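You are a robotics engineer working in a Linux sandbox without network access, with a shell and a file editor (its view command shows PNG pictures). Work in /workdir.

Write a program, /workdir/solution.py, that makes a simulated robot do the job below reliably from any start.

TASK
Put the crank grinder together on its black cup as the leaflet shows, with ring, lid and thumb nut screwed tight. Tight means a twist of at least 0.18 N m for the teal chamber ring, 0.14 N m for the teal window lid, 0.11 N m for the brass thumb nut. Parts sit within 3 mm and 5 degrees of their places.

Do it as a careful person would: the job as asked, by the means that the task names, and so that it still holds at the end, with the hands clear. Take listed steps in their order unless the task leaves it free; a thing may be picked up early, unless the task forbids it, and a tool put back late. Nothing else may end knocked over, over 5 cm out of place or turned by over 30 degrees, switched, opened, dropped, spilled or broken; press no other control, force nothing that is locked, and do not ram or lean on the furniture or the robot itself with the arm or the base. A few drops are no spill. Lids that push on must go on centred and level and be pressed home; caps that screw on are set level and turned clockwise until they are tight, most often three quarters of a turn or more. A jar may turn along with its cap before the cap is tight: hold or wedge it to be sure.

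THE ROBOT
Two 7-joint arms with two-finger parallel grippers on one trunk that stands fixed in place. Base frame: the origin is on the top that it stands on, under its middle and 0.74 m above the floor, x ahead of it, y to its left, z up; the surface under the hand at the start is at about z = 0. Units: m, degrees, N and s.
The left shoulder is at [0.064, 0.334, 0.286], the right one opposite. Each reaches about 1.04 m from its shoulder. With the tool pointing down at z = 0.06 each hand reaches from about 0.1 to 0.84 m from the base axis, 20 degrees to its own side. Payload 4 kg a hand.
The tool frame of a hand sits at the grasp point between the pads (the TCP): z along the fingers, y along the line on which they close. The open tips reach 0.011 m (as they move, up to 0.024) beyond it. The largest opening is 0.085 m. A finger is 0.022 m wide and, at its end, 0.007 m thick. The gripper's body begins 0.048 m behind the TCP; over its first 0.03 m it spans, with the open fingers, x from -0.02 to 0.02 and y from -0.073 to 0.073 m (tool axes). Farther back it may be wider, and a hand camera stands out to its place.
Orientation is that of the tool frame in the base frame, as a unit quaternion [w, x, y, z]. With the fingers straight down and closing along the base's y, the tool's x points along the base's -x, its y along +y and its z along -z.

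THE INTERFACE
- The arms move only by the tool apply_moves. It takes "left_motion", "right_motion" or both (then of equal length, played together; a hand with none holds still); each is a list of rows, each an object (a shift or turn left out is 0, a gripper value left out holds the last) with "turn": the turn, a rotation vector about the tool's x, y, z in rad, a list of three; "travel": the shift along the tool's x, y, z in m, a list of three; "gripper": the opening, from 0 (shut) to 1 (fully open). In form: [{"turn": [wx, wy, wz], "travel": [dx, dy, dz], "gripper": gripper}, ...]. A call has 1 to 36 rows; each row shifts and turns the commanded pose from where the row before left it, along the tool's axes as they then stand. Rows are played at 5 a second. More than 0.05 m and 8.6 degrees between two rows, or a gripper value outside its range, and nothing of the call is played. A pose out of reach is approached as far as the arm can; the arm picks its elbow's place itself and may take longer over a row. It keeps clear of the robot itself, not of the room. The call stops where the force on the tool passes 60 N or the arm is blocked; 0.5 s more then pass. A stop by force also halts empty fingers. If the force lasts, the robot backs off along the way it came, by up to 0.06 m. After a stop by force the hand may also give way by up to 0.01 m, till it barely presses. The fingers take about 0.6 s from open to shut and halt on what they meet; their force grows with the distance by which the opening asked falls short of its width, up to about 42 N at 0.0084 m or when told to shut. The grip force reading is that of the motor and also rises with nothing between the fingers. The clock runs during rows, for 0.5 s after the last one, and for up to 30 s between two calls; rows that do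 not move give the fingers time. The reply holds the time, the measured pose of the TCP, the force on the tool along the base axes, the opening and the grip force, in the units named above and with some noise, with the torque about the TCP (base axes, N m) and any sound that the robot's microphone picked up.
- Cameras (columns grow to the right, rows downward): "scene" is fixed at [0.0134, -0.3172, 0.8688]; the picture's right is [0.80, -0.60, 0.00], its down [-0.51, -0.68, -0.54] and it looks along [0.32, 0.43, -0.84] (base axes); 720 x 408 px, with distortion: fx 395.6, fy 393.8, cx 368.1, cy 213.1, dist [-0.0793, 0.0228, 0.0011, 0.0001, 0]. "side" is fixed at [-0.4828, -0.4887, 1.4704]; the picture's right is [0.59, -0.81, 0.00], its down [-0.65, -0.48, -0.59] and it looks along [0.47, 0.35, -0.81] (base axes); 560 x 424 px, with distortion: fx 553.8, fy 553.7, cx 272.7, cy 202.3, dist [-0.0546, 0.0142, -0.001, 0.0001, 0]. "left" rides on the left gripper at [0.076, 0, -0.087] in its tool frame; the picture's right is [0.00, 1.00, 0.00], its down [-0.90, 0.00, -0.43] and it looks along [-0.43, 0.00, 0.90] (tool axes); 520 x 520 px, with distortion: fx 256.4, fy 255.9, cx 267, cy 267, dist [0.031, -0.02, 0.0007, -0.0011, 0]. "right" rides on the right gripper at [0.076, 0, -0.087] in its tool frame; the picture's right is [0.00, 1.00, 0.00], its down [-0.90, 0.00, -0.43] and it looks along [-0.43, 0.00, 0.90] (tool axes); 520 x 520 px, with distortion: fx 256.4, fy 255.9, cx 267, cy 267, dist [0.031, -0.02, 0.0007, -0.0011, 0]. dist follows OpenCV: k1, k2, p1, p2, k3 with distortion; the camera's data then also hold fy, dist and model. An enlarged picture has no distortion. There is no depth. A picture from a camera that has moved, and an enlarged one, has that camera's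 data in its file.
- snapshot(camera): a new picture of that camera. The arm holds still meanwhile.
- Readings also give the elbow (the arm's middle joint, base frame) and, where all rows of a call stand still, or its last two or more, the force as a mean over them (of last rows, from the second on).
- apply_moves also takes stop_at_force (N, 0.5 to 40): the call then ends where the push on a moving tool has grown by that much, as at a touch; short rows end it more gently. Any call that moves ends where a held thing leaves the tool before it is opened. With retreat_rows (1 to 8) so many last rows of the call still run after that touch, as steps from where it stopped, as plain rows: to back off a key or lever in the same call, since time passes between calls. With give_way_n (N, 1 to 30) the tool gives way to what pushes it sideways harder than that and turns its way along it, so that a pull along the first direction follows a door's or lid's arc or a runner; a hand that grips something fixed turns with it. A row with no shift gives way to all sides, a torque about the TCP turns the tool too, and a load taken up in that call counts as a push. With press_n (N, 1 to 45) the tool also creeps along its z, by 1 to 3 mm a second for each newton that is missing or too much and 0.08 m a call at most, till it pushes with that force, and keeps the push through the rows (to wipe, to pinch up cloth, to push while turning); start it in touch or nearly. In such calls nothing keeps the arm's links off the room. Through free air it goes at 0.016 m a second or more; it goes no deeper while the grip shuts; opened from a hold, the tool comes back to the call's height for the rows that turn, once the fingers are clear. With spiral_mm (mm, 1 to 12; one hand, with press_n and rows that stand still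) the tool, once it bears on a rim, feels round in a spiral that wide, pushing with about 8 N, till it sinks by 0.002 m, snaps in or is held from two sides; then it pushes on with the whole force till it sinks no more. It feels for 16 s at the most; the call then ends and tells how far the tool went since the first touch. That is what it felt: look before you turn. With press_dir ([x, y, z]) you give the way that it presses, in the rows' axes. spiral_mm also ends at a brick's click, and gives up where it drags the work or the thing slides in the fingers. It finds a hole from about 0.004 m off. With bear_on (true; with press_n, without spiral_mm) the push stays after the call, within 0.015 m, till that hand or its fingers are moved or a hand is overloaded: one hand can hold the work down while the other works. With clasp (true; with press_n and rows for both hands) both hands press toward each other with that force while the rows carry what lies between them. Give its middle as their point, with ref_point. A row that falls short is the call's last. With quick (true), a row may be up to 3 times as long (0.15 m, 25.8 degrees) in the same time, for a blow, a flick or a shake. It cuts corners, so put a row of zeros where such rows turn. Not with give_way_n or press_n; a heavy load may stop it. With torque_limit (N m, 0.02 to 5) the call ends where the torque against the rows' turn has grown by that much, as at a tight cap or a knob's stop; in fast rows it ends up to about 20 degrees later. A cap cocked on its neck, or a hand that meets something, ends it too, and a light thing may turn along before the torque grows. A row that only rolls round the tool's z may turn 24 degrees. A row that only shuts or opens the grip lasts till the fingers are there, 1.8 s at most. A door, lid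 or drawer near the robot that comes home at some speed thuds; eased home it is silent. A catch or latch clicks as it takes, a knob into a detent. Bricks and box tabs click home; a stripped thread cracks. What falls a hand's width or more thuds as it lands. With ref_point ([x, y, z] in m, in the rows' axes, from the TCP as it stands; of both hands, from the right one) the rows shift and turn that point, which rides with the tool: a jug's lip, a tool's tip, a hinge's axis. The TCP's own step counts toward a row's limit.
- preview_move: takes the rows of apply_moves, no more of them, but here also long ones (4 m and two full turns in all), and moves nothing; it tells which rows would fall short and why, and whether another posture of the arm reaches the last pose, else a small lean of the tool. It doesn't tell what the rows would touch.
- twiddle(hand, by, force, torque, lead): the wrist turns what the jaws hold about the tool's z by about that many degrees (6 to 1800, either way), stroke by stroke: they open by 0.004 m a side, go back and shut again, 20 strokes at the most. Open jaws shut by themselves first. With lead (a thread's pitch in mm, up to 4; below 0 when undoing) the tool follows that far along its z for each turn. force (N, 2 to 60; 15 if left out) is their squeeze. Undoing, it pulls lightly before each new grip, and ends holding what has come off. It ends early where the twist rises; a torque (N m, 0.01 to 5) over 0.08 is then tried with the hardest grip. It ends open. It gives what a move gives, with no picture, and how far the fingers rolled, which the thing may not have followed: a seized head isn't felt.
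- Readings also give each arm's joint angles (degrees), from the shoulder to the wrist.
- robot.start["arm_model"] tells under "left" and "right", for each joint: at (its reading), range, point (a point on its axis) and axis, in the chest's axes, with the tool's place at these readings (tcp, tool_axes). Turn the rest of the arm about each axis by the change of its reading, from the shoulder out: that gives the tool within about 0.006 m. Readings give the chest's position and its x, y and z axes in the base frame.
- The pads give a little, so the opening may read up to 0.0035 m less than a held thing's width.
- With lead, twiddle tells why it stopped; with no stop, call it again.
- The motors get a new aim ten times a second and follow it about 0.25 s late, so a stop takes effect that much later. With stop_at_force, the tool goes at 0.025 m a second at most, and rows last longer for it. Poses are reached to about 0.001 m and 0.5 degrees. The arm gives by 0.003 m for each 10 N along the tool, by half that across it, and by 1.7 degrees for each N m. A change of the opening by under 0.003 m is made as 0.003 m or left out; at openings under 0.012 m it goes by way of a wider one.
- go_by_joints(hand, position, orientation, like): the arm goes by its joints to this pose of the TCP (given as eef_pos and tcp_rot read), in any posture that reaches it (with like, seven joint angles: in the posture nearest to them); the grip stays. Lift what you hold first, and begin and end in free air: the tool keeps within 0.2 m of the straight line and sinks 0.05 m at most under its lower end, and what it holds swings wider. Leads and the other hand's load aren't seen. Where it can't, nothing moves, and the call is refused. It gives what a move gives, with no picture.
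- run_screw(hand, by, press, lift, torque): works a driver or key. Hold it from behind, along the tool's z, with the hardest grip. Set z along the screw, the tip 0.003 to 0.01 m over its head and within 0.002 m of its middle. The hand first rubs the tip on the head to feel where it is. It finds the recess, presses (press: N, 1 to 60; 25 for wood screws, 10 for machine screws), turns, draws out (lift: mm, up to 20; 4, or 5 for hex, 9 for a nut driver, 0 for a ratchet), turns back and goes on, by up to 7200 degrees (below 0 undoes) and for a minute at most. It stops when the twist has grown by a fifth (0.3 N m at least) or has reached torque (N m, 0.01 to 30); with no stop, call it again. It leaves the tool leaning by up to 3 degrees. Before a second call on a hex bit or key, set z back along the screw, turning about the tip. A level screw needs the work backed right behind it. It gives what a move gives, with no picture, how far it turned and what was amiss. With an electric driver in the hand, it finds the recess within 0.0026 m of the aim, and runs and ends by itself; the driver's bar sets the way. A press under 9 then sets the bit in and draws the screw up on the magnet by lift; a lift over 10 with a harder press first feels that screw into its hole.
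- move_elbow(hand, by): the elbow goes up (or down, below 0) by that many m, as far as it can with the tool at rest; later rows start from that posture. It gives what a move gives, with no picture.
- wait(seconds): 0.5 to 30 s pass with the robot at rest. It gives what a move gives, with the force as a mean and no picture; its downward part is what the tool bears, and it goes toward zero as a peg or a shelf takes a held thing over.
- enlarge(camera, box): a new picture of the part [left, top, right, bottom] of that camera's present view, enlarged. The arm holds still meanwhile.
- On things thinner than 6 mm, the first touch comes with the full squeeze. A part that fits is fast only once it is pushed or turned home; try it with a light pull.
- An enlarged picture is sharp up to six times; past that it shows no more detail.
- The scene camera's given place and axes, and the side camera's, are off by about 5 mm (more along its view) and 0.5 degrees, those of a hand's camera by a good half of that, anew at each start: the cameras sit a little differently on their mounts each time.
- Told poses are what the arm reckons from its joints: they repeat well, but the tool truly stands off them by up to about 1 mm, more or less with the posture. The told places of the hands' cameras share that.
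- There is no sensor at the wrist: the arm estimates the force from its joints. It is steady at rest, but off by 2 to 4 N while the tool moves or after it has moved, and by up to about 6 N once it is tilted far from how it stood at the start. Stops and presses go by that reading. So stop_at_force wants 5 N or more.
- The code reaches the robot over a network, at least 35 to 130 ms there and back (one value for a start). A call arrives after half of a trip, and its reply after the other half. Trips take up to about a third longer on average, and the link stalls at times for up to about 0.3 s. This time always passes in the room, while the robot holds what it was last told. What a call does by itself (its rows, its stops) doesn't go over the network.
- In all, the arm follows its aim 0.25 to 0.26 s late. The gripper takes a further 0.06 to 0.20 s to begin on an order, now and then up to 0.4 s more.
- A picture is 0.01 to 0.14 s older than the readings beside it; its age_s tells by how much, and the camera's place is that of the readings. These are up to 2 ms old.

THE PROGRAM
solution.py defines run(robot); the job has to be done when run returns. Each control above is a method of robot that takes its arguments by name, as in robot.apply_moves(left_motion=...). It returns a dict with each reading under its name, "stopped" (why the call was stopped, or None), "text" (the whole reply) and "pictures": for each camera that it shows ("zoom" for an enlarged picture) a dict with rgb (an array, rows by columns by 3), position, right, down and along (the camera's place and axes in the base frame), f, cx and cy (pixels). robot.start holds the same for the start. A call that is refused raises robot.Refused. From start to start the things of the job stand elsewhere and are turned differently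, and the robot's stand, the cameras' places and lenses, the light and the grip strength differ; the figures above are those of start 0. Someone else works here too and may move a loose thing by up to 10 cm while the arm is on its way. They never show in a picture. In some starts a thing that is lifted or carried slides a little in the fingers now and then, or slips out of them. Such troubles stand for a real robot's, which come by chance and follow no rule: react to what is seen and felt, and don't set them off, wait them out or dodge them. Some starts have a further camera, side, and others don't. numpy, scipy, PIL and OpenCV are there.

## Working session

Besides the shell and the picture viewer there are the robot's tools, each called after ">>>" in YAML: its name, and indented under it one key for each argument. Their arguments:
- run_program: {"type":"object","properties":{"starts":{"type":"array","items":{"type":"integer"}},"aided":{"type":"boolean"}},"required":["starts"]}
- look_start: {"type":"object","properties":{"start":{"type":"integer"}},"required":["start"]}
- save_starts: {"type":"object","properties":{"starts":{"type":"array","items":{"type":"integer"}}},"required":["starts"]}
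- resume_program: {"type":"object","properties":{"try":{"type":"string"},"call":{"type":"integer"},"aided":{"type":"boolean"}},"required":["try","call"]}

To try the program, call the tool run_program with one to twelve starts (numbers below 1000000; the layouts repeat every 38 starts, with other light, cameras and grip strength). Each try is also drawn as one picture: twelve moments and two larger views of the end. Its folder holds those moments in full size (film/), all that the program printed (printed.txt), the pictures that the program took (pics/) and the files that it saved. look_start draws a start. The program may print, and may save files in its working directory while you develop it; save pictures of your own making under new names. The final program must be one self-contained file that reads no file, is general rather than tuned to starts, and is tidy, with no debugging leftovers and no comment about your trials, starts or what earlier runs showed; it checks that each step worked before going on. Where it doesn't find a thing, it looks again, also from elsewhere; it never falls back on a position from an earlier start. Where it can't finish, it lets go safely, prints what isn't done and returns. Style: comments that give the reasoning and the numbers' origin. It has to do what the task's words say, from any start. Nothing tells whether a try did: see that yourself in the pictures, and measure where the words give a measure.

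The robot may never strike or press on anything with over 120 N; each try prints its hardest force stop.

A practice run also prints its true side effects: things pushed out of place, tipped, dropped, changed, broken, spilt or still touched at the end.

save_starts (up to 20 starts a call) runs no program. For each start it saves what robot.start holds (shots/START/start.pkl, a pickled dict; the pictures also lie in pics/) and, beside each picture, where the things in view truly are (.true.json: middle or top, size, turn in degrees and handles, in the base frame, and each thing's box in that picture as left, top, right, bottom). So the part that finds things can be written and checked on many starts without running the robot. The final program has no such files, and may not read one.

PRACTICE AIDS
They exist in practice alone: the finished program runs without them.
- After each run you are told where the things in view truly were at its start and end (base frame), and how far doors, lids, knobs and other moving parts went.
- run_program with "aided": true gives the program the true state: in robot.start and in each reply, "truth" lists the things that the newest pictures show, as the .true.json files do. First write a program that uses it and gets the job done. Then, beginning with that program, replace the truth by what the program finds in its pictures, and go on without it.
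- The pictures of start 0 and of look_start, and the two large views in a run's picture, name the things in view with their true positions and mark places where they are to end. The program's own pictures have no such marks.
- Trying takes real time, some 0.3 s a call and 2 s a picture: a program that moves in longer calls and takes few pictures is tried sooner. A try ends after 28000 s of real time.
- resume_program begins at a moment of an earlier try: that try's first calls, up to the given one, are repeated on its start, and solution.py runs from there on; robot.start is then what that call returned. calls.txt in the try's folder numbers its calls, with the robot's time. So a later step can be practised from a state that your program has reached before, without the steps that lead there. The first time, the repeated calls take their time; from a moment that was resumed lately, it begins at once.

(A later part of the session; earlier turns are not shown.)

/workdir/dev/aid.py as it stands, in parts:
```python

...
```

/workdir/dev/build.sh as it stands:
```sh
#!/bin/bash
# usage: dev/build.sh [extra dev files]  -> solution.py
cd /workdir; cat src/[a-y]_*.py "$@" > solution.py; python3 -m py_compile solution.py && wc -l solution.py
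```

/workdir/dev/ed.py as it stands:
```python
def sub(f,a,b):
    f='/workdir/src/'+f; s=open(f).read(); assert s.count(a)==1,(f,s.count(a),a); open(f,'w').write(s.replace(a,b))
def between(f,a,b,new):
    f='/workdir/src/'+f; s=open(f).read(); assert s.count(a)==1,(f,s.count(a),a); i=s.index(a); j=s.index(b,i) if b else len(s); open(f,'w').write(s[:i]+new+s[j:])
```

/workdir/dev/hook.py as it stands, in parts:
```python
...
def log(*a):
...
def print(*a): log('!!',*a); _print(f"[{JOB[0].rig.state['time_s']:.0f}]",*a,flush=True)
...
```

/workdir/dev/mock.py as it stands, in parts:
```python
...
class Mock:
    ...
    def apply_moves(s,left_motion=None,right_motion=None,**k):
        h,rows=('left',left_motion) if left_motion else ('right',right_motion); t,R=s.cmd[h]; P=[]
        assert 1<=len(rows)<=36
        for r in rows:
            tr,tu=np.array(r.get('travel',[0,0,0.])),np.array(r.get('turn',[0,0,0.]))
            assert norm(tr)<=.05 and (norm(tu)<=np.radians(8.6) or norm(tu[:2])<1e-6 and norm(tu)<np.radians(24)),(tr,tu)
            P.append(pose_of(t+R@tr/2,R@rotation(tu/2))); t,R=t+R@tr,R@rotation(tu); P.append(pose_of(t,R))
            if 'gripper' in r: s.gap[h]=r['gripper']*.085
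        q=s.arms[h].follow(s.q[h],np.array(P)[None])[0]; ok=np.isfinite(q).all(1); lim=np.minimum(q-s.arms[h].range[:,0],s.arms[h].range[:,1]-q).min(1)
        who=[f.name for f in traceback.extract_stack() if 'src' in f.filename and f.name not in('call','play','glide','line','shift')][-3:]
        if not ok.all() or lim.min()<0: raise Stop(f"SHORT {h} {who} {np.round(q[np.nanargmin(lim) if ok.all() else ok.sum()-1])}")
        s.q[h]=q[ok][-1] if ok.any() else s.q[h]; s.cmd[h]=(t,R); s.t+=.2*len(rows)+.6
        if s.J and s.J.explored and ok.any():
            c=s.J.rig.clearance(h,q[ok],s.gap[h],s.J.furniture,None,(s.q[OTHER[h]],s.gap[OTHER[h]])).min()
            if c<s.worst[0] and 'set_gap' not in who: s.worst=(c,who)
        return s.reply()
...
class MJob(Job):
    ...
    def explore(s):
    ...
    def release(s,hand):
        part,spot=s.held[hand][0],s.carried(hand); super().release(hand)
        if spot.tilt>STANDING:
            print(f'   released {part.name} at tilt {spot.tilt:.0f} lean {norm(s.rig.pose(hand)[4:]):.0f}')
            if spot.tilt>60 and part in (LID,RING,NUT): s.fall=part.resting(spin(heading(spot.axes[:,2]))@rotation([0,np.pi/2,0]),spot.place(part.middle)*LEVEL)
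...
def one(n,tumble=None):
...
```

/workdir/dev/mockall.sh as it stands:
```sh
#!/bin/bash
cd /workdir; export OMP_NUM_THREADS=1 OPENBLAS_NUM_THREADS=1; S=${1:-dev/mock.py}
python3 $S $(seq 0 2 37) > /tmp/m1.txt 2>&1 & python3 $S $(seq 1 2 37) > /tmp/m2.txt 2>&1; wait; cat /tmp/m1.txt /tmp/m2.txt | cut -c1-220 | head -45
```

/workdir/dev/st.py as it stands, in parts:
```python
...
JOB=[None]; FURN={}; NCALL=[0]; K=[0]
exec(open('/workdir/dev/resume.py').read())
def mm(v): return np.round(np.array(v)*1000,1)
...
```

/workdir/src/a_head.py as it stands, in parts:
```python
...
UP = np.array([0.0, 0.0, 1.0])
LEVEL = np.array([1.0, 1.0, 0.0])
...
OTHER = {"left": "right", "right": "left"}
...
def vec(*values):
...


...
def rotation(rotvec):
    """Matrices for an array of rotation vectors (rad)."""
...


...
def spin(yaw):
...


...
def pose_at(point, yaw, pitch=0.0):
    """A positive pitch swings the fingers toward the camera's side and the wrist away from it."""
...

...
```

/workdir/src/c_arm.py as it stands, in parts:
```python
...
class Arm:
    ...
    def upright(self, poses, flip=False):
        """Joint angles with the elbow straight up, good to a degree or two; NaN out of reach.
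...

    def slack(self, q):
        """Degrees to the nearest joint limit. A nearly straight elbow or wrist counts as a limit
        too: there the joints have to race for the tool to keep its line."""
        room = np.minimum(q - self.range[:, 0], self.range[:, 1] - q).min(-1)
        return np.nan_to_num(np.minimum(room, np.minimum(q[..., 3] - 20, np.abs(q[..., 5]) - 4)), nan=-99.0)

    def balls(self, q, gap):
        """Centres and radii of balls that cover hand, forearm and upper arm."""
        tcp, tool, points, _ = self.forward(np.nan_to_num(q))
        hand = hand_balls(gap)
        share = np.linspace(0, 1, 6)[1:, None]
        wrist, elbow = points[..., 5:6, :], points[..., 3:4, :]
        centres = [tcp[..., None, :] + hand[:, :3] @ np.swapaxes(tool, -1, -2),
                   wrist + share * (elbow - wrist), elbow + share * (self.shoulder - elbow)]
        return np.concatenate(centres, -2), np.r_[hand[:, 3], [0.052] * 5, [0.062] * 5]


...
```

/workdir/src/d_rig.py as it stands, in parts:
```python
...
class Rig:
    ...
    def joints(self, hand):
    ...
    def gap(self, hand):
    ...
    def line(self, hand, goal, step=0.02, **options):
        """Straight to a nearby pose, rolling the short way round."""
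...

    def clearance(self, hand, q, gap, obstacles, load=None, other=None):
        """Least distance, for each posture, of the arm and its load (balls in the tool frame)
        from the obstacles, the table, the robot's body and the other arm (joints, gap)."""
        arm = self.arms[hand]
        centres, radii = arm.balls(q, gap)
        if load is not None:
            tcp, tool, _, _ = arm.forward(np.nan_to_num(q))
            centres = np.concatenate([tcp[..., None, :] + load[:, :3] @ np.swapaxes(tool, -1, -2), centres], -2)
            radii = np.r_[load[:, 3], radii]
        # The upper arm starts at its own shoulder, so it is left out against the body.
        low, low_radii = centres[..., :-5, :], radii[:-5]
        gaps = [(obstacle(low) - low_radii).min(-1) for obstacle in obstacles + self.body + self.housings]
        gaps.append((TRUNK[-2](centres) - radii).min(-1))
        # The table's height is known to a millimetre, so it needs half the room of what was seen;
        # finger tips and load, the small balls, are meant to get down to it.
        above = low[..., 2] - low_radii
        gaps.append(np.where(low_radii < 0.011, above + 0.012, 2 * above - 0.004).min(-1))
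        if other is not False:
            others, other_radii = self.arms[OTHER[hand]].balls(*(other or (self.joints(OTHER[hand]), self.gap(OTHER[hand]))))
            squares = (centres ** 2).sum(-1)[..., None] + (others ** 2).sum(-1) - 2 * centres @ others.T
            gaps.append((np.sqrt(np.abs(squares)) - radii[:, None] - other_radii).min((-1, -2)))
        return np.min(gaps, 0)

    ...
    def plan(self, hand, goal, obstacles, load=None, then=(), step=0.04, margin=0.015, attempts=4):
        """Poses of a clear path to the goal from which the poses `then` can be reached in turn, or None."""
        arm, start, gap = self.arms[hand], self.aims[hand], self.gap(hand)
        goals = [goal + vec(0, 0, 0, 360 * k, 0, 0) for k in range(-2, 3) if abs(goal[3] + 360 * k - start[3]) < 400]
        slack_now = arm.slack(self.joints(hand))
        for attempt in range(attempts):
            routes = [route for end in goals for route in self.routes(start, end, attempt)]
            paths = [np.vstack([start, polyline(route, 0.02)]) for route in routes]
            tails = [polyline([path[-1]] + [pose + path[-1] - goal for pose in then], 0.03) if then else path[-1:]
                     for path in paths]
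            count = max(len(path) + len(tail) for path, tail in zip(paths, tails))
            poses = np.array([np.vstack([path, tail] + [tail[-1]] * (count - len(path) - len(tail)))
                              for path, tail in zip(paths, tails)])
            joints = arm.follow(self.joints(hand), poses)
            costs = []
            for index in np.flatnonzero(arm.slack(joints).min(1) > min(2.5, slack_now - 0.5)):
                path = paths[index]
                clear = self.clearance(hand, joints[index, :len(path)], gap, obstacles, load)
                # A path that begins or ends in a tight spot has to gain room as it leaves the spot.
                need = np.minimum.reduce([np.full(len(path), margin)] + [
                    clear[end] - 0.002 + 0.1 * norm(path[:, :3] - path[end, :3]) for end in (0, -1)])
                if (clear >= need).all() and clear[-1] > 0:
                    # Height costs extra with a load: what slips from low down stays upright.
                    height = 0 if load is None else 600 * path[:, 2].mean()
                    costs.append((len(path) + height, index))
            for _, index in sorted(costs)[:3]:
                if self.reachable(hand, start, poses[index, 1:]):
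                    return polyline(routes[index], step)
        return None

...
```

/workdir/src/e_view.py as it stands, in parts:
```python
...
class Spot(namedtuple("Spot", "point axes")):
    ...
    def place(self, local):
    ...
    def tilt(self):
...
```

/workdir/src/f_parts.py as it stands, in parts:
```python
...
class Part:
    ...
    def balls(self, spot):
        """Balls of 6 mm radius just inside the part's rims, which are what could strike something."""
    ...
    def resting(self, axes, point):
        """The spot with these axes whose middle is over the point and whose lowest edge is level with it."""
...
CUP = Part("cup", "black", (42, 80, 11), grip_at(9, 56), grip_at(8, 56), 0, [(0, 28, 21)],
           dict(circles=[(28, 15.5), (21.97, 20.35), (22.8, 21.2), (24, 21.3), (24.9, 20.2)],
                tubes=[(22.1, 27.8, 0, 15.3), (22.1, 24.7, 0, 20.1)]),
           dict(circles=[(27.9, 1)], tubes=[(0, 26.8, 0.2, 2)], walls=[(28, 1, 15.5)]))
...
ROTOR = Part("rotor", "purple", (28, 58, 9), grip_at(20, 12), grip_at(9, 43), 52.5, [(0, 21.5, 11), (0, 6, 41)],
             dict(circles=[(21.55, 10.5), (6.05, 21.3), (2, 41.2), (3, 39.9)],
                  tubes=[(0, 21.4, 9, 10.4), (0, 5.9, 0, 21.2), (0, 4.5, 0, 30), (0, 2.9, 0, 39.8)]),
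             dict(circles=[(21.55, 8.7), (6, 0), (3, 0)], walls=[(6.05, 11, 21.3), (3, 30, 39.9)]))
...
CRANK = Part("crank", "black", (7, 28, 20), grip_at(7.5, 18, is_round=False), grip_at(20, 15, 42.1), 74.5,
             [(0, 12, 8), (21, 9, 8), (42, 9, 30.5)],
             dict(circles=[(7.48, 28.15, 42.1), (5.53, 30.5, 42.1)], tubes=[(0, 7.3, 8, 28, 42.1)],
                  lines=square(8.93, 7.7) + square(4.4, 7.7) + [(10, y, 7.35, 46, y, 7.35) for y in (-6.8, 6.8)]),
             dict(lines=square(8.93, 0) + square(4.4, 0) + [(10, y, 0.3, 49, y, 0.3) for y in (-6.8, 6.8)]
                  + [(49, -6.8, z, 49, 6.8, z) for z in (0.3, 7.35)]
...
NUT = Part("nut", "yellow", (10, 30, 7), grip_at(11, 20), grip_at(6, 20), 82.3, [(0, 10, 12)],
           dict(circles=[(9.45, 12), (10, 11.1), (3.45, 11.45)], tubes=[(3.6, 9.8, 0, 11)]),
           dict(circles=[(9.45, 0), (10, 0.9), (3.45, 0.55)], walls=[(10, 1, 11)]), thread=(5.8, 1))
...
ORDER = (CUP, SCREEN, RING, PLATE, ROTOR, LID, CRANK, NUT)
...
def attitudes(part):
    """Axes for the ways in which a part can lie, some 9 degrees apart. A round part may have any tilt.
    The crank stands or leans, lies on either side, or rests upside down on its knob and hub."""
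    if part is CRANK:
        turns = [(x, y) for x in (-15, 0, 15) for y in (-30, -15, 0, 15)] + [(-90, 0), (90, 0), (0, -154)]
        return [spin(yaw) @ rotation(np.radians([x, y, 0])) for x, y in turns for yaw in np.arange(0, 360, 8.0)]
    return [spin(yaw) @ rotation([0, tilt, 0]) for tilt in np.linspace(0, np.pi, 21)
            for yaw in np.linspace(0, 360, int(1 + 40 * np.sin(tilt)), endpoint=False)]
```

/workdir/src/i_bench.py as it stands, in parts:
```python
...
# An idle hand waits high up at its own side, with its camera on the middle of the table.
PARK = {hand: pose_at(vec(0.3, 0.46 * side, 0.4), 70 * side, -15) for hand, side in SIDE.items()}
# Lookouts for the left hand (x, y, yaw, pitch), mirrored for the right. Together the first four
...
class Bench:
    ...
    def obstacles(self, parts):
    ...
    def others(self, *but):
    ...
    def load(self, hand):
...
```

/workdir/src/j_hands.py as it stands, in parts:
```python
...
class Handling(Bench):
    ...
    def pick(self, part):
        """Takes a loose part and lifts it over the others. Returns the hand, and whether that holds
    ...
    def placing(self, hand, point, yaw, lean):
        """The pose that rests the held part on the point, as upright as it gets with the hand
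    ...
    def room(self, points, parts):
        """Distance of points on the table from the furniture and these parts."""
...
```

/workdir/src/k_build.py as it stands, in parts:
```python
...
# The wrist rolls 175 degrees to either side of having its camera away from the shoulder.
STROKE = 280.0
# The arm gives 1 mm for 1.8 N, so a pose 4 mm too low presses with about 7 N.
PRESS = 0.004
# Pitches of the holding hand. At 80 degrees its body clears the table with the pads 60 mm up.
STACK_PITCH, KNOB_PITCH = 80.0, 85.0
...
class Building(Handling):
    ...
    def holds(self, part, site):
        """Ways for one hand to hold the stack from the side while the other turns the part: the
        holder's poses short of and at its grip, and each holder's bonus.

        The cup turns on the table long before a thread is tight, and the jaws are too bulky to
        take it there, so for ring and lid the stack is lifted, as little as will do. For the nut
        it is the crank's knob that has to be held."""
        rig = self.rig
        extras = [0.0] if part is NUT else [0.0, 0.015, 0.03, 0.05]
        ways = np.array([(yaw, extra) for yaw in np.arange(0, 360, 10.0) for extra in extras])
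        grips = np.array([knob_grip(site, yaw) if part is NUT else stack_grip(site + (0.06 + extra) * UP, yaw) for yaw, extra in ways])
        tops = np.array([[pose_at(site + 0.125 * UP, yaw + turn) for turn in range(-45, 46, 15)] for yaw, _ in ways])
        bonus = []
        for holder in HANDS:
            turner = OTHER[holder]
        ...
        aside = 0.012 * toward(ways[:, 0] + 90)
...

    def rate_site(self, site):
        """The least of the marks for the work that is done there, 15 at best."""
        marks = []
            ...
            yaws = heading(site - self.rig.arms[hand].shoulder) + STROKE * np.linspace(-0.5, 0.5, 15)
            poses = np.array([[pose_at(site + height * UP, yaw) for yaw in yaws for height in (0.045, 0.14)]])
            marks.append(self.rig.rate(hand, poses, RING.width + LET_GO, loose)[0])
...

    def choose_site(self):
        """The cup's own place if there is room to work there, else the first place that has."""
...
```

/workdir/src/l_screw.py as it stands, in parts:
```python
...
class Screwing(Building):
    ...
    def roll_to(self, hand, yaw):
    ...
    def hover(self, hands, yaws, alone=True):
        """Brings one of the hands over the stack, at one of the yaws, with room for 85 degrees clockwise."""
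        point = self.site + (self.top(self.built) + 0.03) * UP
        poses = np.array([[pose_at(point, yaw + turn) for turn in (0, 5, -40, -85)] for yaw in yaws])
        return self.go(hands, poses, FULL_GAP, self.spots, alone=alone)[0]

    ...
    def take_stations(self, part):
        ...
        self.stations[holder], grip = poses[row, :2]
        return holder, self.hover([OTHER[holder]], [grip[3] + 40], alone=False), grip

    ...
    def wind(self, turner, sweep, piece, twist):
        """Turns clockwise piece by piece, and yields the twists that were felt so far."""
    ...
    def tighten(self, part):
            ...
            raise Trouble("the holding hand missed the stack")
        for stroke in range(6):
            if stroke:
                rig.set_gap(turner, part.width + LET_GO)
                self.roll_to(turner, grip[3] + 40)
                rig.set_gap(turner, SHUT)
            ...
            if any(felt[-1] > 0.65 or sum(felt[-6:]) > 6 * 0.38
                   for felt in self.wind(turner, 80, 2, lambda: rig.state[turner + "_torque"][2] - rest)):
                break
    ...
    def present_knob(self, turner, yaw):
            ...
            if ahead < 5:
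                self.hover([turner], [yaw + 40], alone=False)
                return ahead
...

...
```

```bash
cd /workdir && python3 - <<'EOF'
import sys; sys.path.insert(0,'dev')
from ed import *
sub('k_build.py','''STROKE = 280.0
''','''STROKE = 280.0
# Beside a holding hand the turning one keeps within this many degrees of facing the same way.
SWAY = 30.0
''')
sub('k_build.py','''tops = np.array([[pose_at(site + 0.125 * UP, yaw + turn) for turn in range(-45, 46, 15)] for yaw, _ in ways])''','''tops = np.array([[pose_at(site + 0.125 * UP, yaw + turn) for turn in np.linspace(-SWAY - 5, SWAY + 5, 7)] for yaw, _ in ways])''')
sub('l_screw.py','''        """Brings one of the hands over the stack, at one of the yaws, with room for 85 degrees clockwise."""''','''        """Brings one of the hands over the stack, with room to sway about one of the yaws."""''')
sub('l_screw.py','for turn in (0, 5, -40, -85)]','for turn in (SWAY, 0, -SWAY)]')
sub('l_screw.py','self.hover([OTHER[holder]], [grip[3] + 40], alone=False)','self.hover([OTHER[holder]], [grip[3]], alone=False)')
sub('l_screw.py','self.hover([turner], [yaw + 40], alone=False)','self.hover([turner], [yaw], alone=False)')
sub('l_screw.py','self.roll_to(turner, grip[3] + 40)','self.roll_to(turner, grip[3] + SWAY)')
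sub('l_screw.py','''        for stroke in range(6):
            if stroke:''','''        for stroke in range(8):
            if stroke:''')
sub('l_screw.py','self.wind(turner, 80, 2,','self.wind(turner, 2 * SWAY, 2,')
EOF
export OMP_NUM_THREADS=1; python3 /tmp/t.py & cat > /tmp/t2.py <<'EOF'
import sys; sys.argv[0]='x'
exec(open('/workdir/dev/mock.py').read())
np.set_printoptions(precision=3,suppress=True,linewidth=160)
j=MJob(15); j.explore(); s=j.choose_site(); print(s,j.rate_site(s),j.room(s,j.others(CUP)))
h=j.pick(CUP)[0]; print(h,j.held[h][1].point)
for y in range(0,360,60):
    p=j.placing(h,s,y,0.); q=j.rig.arms[h].upright(p)
    print(y,p,q.round(),j.rig.arms[h].slack(q).round(),j.rig.clearance(h,q[None],.07,j.obstacles(j.spots),j.load(h),other=False))
EOF
python3 /tmp/t2.py; wait
```

```text
[ 0.2  -0.12  0.  ] 10.551348192858725 0.07352679799099822
right [-0.     0.     0.023]
0 [ 0.2   -0.12   0.022  0.    -0.    -0.   ] [ 56.  32.  -0. 143.   0.   6. -56.] 2.0 [0.011]
60 [ 0.2   -0.12   0.022 60.     0.    -0.   ] [ 56.  32.  -0. 143.   0.   6.   4.] 2.0 [0.011]
120 [  0.2    -0.12    0.022 120.      0.     -0.   ] [ 56.  32.  -0. 143.  -0.   6.  64.] 2.0 [0.011]
180 [  0.2    -0.12    0.022 180.      0.      0.   ] [ 56.  32.  -0. 143.  -0.   6. 124.] 2.0 [0.011]
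240 [  0.2    -0.12    0.022 240.     -0.      0.   ] [  56.   32.   -0.  143.   -0.    6. -176.] -1.0 [0.011]
300 [  0.2    -0.12    0.022 300.     -0.      0.   ] [  56.   32.   -0.  143.    0.    6. -116.] 2.0 [0.011]
2 [ 0.36 -0.  ] m 8.1 room 84 moved True 4s | ring 12.2 n[3 3] | nut 8.1 n[1 2]
3 [ 0.28 -0.1 ] m 9.5 room 112 moved True 4s | ring 10.2 n[1 4] | nut 9.5 n[1 2]
6 [0.34 0.06] m 8.2 room 75 moved True 4s | ring 11.2 n[4 4] | nut 8.2 n[1 2]
8 [ 0.34 -0.08] m 8.7 room 85 moved True 4s | ring 11.3 n[4 4] | nut 8.7 n[2 1]
10 [0.327 0.126] m 8.7 room 122 moved False 0s | ring 8.7 n[3 2] | nut 9.2 n[2 1]
19 [0.32 0.16] m 8.6 room 70 moved True 4s | ring 8.6 n[1 4] | nut 10.2 n[1 2]
21 [0.324 0.22 ] m 9.0 room 81 moved False 0s | ring 9.0 n[1 7] | nut 12.1 n[0 3]
37 [ 0.16 -0.04] m 9.3 room 93 moved True 4s | ring 10.4 n[0 2] | nut 9.3 n[0 2]
```

```bash
cd /workdir && python3 - <<'EOF'
import sys; sys.path.insert(0,'dev')
from ed import *
sub('k_build.py','for height in (0.045, 0.14)','for height in (0.02, 0.14)')
EOF
cat > dev/mockt.py <<'EOF'
import sys; A=sys.argv[1:]; sys.argv[0]='x'
exec(open('/workdir/dev/mock.py').read())
def tumble(n):
    R=np.random.default_rng(n)
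    def f(j):
        for p in R.choice(np.array(ORDER,object),3,replace=False):
            if p is CRANK: ax=rotation(np.radians([[-90,0,0],[90,0,0],[0,-154,0]][R.integers(3)]))
            else: ax=rotation([0,np.radians({ROTOR:[35,135,90][R.integers(2)]}.get(p,[90,180][R.integers(2)])),0])
            j.spots[p]=p.resting(spin(R.uniform(0,360))@ax,j.spots[p].place(p.middle)*LEVEL); f.log.append(f'{p.name}{j.spots[p].tilt:.0f}')
    f.log=[]; return f
import io,contextlib
for n in map(int,A):
    t=tumble(n); b=io.StringIO()
    with contextlib.redirect_stdout(b): one(n,t)
    L=b.getvalue().strip().split('\n')
    print(L[-1] if 'ok' in L[-1] else '\n'+' '.join(t.log)+' '+' '.join(l.replace('   released','').replace(' at tilt','').replace(' lean ','/') for l in L[-4:])+'\n',end=' ',flush=True)
EOF
time dev/mockall.sh; time dev/mockall.sh dev/mockt.py
```

```text
0ok 2ok 4ok 6ok 8ok 10 lid: SHORT left ['mount', 'tighten', 'take_top'] [  23.   29.  -19.  125.   19.   29. -177.] 
12ok 14ok 16ok 18ok 20ok 22 lid: SHORT left ['take_stations', 'park', 'travel'] [-124.   -1.  -89.   90.   -9.  100.   -9.] 
24ok 26ok 28ok 30ok 32ok 34ok 36ok 1ok 3ok 5ok 7ok 9ok 11ok 13ok 15ok 17ok 19ok 21ok 23ok 25ok 27 lid: SHORT left ['mount', 'tighten', 'take_top'] [  17.   24.  -17.  135.   18.   23. -179.]  worst -0 ['put_on', 'fetch',
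29ok 31ok 33ok 35ok 37ok 
0ok 2ok 4ok 6ok 8ok 10ok 
screen90 plate90 nut180  plate 36/60  nut 78/42  nut 18/42 12  worst -4 ['set_down', 'land', 'lower']
 14ok 
plate180 nut90 crank90 released plate 84/48 16 crank: no arm finds a clear way there ['put_on', 'fetch', 'pick', 'go']
 18ok 20ok 22ok 
ring90 nut180 crank90 released nut 78/42  nut 42/42 24  worst -20 ['set_down', 'land', 'lower']
 26ok 28ok 30ok 32ok 34ok 36ok 1ok 3ok 5ok 7ok 
crank90 nut180 ring180 released ring 72/48  nut 78/42 9  worst 1 ['set_down', 'land', 'rise']
 11ok 
crank154 lid90 nut180 released crank 40/72  nut 78/42 13  worst -43 ['set_down', 'land', 'lower']
 15ok 17ok 19ok 21ok 23ok 25ok 
screen180 rotor35 cup180 released cup 84/48  screen 78/60 27 lid: SHORT left ['mount', 'tighten', 'take_top'] [  17.   24.  -17.  135.   18.   23. -179.]
 29ok 31ok 33ok 35ok 37ok 
real	2m55.155s
user	5m13.574s
sys	0m1.190s

real	3m53.667s
user	7m9.929s
sys	0m2.170s
```

```bash
cd /workdir && python3 - <<'EOF'
import sys; sys.path.insert(0,'dev')
from ed import *
sub('l_screw.py','for turn in (SWAY, 0, -SWAY)]','for turn in (SWAY, SWAY + 5, 0, -SWAY - 5)]')
sub('i_bench.py','vec(0.3, 0.46 * side, 0.4), 70 * side','vec(0.39, 0.48 * side, 0.4), 70 * side')
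between('c_arm.py','''    def slack(self, q):''','''    def balls(self, q, gap):''','''    def slack(self, q):
        """Degrees to the nearest joint limit. A nearly straight elbow or wrist counts as a limit too,
        as does an upright upper arm turned crosswise: there the joints race for the tool to keep its line."""
        room = np.minimum(q - self.range[:, 0], self.range[:, 1] - q).min(-1)
        crosswise = np.hypot(2 * q[..., 1], (np.abs(q[..., 2]) - 90) / 2) - 6
        return np.nan_to_num(np.min([room, q[..., 3] - 20, np.abs(q[..., 5]) - 4, crosswise], 0), nan=-99.0)

''')
sub('d_rig.py','''    def clearance(self, hand, q, gap, obstacles, load=None, other=None):
        """Least distance, for each posture, of the arm and its load (balls in the tool frame)
        from the obstacles, the table, the robot's body and the other arm (joints, gap)."""
        arm = self.arms[hand]
        centres, radii = arm.balls(q, gap)
''','''    def clearance(self, hand, q, gap, obstacles, load=None, other=True, links=False):
        """Least distance, for each posture, of the arm and its load (balls in the tool frame), or
        of its two long links only, from the obstacles, the table, the robot's body and the other arm."""
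        arm = self.arms[hand]
        centres, radii = arm.balls(q, gap)
        if links:
            centres, radii = centres[..., -10:, :], radii[-10:]
''')
sub('d_rig.py','''        if other is not False:
            others, other_radii = self.arms[OTHER[hand]].balls(*(other or (self.joints(OTHER[hand]), self.gap(OTHER[hand]))))''','''        if other:
            others, other_radii = self.arms[OTHER[hand]].balls(self.joints(OTHER[hand]), self.gap(OTHER[hand]))''')
sub('d_rig.py','''                if (clear >= need).all() and clear[-1] > 0:
''','''                later = self.clearance(hand, joints[index, len(path):], gap, obstacles, links=True)
                if (clear >= need).all() and min(clear[-1], later.min()) > 0:
''')
sub('f_parts.py','''    """Axes for the ways in which a part can lie, some 9 degrees apart. A round part may have any tilt.
''','''    """Axes for the ways in which a part can lie, some 9 degrees apart. A round part may have any tilt.
''')
EOF
sed -i 's/s.J.furniture,None,(s.q\[OTHER\[h\]\],s.gap\[OTHER\[h\]\]))/s.J.furniture)/' dev/mock.py; export OMP_NUM_THREADS=1; python3 dev/mock.py 10 22 27 & python3 dev/mockt.py 12 24 13 9; wait; cat src/g_eyes.py; grep -n -A62 "^def find_lying" src/*.py | cut -d- -f3- | head -80; cat dev/e12.py dev/resume.py
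```

```text
10ok 
screen90 plate90 nut180  plate 36/60  nut 78/42  nut 18/42 12  worst 1 ['set_down', 'land', 'lower']
 22ok 24ok 27ok 
crank154 lid90 nut180 released crank 40/72  nut 78/42 13  worst 2 ['set_down', 'land', 'lower']
 9ok 

# ---------------------------------------------------------------- measuring from close by

# How far a hand camera may sit off its told place (m) and turn (rad), in the tool's axes.
MOUNT_SPREAD = (0.003, 0.003, 0.006, 0.007, 0.007, 0.007)
# A part's outline laid on the part has 80 % and more of its points on edges, elsewhere 60 % at most.
SEEN = 0.66
# A part that lies over shows 63 % and more of all its edges in three views, a wrong one 53 % at most.
GLIMPSED = 0.57
Fit = namedtuple("Fit", "spot support tracer")


class Eyes:
    """The hand cameras, with what has been learnt about how they sit on their hands."""

    def __init__(self, rig):
        self.rig = rig
        self.first = {hand: View(rig.robot.start["pictures"][hand], rig.pose(hand)) for hand in HANDS}
        self.mounts = {}

    def zoom(self, hand, points, margin):
        """An enlarged picture of the points, with a margin (m) round them."""
        first = self.first[hand]
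        seen = Spot(points.mean(0), np.eye(3)).within(self.rig.pose(hand)).carried(first.tool)
        pixels = first.project(seen.place(points - points.mean(0)))
        middle = (pixels.min(0) + pixels.max(0)) / 2
        if not first.shows(middle):
            raise Trouble("the place is out of the camera's view")
        # Enlarging more than six times shows no more detail.
        size = max(np.ptp(pixels, axis=0).max() / 2 + margin * first.scale(seen.point), first.size[0] / 12)
        box = np.clip(np.r_[middle - size, middle + size], 0, np.tile(first.size, 2))
        picture = self.rig.call("enlarge", camera=hand, box=[int(v) for v in box])["pictures"]["zoom"]
        return View(picture, self.rig.pose(hand), self.mounts.get(hand))

    def fit(self, hand, part, guesses, radius, spread):
        """Takes a picture and finds the part within `radius` of one of the guessed spots."""
        shape = part.shape if min(guess.tilt for guess in guesses) < 40 else part.whole
        points = np.concatenate([guess.place(shape.points[::5]) for guess in guesses])
        return find(Tracer(self.zoom(hand, points, radius + 0.003), shape, self.rig.gap(hand)), guesses, radius, spread)

    def calibrate(self, hand, fits):
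        """Finds the camera's mount from fits of one round part that stands on the table, seen from
        several sides. Each view may be off by 0.15 mm of its own, as the arm's readings are."""
        spots, _, tracers = zip(*fits)
        middle = standing(np.mean([spot.point for spot in spots], 0) * LEVEL)

        def arrange(x):
            for tracer in tracers:
                tracer.view.remount(x[:6])
            return [standing(middle.point + np.r_[x[6:8], 0] + own) for own in x[8:].reshape(-1, 3)]

        spread = MOUNT_SPREAD + (0.005, 0.005) + (0.00015,) * 3 * len(tracers)
        for width in (2, 2, 1.5):
            for tracer, spot in zip(tracers, spots):
                tracer.match(spot, width)
            x = solve(lambda x: np.concatenate([t.weights * t.misses(spot) for t, spot in zip(tracers, arrange(x))]), spread)
            spots = arrange(x)
        if min(tracer.support(spot) for tracer, spot in zip(tracers, spots)) < SEEN:
            raise Trouble("the views of the part disagree")
        self.mounts[hand] = x[:6]
        self.first[hand].remount(x[:6])


def find(tracer, guesses, radius, spread):
    found = sorted((tracer.search(guess, radius) for guess in guesses), key=lambda pair: -pair[1])
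    spots = [refine([tracer], spot, spread) for spot, _ in found[:3]]
    return max((Fit(spot, tracer.support(spot), tracer) for spot in spots), key=lambda fit: fit.support)


def sweep(tracers, guesses, radius):
    """The guesses, best first, each moved to where its lines of sight cross."""
    scores, sights = (np.array(each) for each in zip(*(tracer.sweep(guesses, radius) for tracer in tracers)))
    across = np.eye(3) - sights[..., None] * sights[..., None, :]
    origins = np.array([tracer.view.origin for tracer in tracers])[:, None]
    # A faint pull toward the guess settles what nearly parallel sights leave open.
    points = np.linalg.solve(across.sum(0) + 0.01 * np.eye(3), (apply(across, origins).sum(0) + 0.01 * np.array([g.point for g in guesses]))[..., None])
    return [Spot(points[index, :, 0], guesses[index].axes) for index in np.argsort(-scores.sum(0))]


def find_lying(part, views, point, radius):
    """Finds a part however it lies, near a point on what bears it, in pictures from several sides."""
    tracers = [Tracer(view, part.whole) for view in views]
    # A shifted outline is seen from a slightly wrong angle, so the first round only finds the place.
    for _ in range(2):
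        guesses = sweep(tracers, [part.resting(axes, point) for axes in attitudes(part)], radius)
        point = np.r_[guesses[0].place(part.middle)[:2], point[2]]
    fits = []
    # The coarse score favours outlines with few edges, so each way of lying gets its own chance.
    for low, high in ((0, 5), (5, 50), (50, 130), (130, 175), (175, 181)):
        for guess in [guess for guess in guesses if low <= guess.tilt < high][:2]:
            spot = refine(tracers, guess, (0.003,) * 3 + (0.1,) * 3, (8, 5, 3))
            # The arm's readings put each view up to a millimetre off.
            support = np.mean([tracer.support(refine([tracer], spot, (0.0005,) * 3 + (0.01,) * 3)) for tracer in tracers])
            # A part neither floats nor sinks in; on another part, the height of its rest is less sure.
            rests = abs(spot.place(part.whole.points)[:, 2].min() - point[2]) < 0.0035 + 0.2 * point[2]
            fits.append(Fit(spot, support * rests, tracers[0]))
    return max(fits, key=lambda fit: fit.support)
src/g_eyes.py:81:def find_lying(part, views, point, radius):
    """Finds a part however it lies, near a point on what bears it, in pictures from several sides."""
    tracers = [Tracer(view, part.whole) for view in views]
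    # A shifted outline is seen from a slightly wrong angle, so the first round only finds the place.
    for _ in range(2):
        guesses = sweep(tracers, [part.resting(axes, point) for axes in attitudes(part)], radius)
        point = np.r_[guesses[0].place(part.middle)[:2], point[2]]
    fits = []
    # The coarse score favours outlines with few edges, so each way of lying gets its own chance.
    for low, high in ((0, 5), (5, 50), (50, 130), (130, 175), (175, 181)):
        for guess in [guess for guess in guesses if low <= guess.tilt < high][:2]:
            spot = refine(tracers, guess, (0.003,) * 3 + (0.1,) * 3, (8, 5, 3))
            # The arm's readings put each view up to a millimetre off.
            support = np.mean([tracer.support(refine([tracer], spot, (0.0005,) * 3 + (0.01,) * 3)) for tracer in tracers])
            # A part neither floats nor sinks in; on another part, the height of its rest is less sure.
            rests = abs(spot.place(part.whole.points)[:, 2].min() - point[2]) < 0.0035 + 0.2 * point[2]
            fits.append(Fit(spot, support * rests, tracers[0]))
    return max(fits, key=lambda fit: fit.support)

def topple(j,part,p0=-42,p1=64):
    rig=j.rig
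    hand,_=j.pick(part); j.put_aside(hand)
    spot=j.spots[part]; grip=part.spare; rows=[]
    for yaw in np.arange(0,360,30.):
        g=j.grasp(grip,spot,yaw,p0); ins=spot.within(g); e=pose_at(g[:3],yaw,p1); s2=ins.carried(e)
        e[:3]+=part.resting(s2.axes,spot.place(part.middle)*LEVEL).point-s2.point
        rows.append([shifted(g,0.05*UP),g,shifted(g,0.05*UP),shifted(e,0.05*UP),shifted(e,0.001*UP)])
    rows=np.array(rows)
    hand,row=j.go(HANDS,rows,grip.width+APPROACH,j.others(part)); r=rows[row]
    rig.set_gap(hand,grip.width+APPROACH); rig.line(hand,r[1],0.006); rig.set_gap(hand,SHUT); j.grips(hand,grip.width)
    j.held[hand]=part,j.spots.pop(part).within(rig.pose(hand))
    rig.line(hand,r[2],0.012); rig.line(hand,r[3],0.012); rig.line(hand,shifted(r[4],0.008*UP),0.01); j.lower(hand,r[4])
    j.release(hand); j.rise(hand)
def shoot(j,part):
    j.overview(j.look_at(j.spots[part].point*LEVEL+0.12*UP,0.18))
    point=np.array(TRUTH[part.name]['centre'])*LEVEL; j.spots.pop(part); middle=point+part.patch[2]*UP; views=[]
    for _ in range(5):
        views.append(j.eyes.zoom(j.look_at(middle,0.1,earlier=views[-2:] if len(views)<3 else views[3:]+views[:1]),middle[None],STRAY+part.span))
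    fit=find_lying(part,views,point,STRAY)
    print(part.name,'su %.2f tilt %.0f'%(fit.support,fit.spot.tilt),'true',TRUTH[part.name]['tilt'])
    j.spots[part]=standing(point)
def _run(robot):
    j=Job(robot); j.explore()
    k=int(abs(robot.start['left_joint angles'][0])*10)%8
    for part in ORDER[k:]+ORDER[:k]:
        try:
            try: topple(j,part)
            except Trouble as t: print('topple',part.name,t); j.let_go()
            shoot(j,part)
        except Trouble as t: print(part.name,t); j.let_go()

def restore(robot,f):
    d=pickle.load(open(f,'rb')); P={p.name:p for p in ORDER}
    robot.start['arm_model']=d['model']
    j=Job.__new__(Job); JOB[0]=j; j.rig=Rig(robot); j.rig.aims=d['aims']; e=j.eyes=Eyes.__new__(Eyes); e.rig=j.rig; e.mounts=d['mounts']
    e.first={h:View(dict(p,rgb=np.zeros((520,520,3),np.uint8)),t,e.mounts.get(h)) for h,(p,t) in d['first'].items()}
    j.spots={P[n]:Spot(*v) for n,v in d['spots'].items()}; j.built=[P[n] for n in d['built']]; j.held={h:(P[n],Spot(*v)) for h,(n,v) in d['held'].items()}
    foot,yaw,_=d['furn']['leaflet']; FURN.update(d['furn']); j.furniture=[easel(foot-0.004*toward(yaw),yaw)]+[block(*b) for b in d['furn']['cartons']]; NCALL[0]=d['call']; K[0]=d['call']
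    j.explored=True
    return j
```

```bash
cd /workdir && python3 - <<'EOF'
import sys; sys.path.insert(0,'dev')
from ed import *
sub('f_parts.py','''A round part may have any tilt.
    The crank stands''','''A round part may have any tilt,
    but the nut is the same both ways up. The crank stands''')
sub('f_parts.py','for tilt in np.linspace(0, np.pi, 21)\n','for tilt in np.radians(np.arange(0, 91 if part is NUT else 181, 9))\n')
s=open('/workdir/dev/resume.py').read().replace("j.explored=True","j.explored=True; j.stations={}"); open('/workdir/dev/resume.py','w').write(s)
EOF
sed -n '/^def attitudes/,$p' src/f_parts.py | head -5; dev/build.sh dev/aid.py dev/hook.py
```

```text
def attitudes(part):
    """Axes for the ways in which a part can lie, some 9 degrees apart. A round part may have any tilt,
    but the nut is the same both ways up. The crank stands or leans, lies on either side, or rests upside down on its knob and hub."""
    if part is CRANK:
        turns = [(x, y) for x in (-15, 0, 15) for y in (-30, -15, 0, 15)] + [(-90, 0), (90, 0), (0, -154)]
2111 solution.py
```

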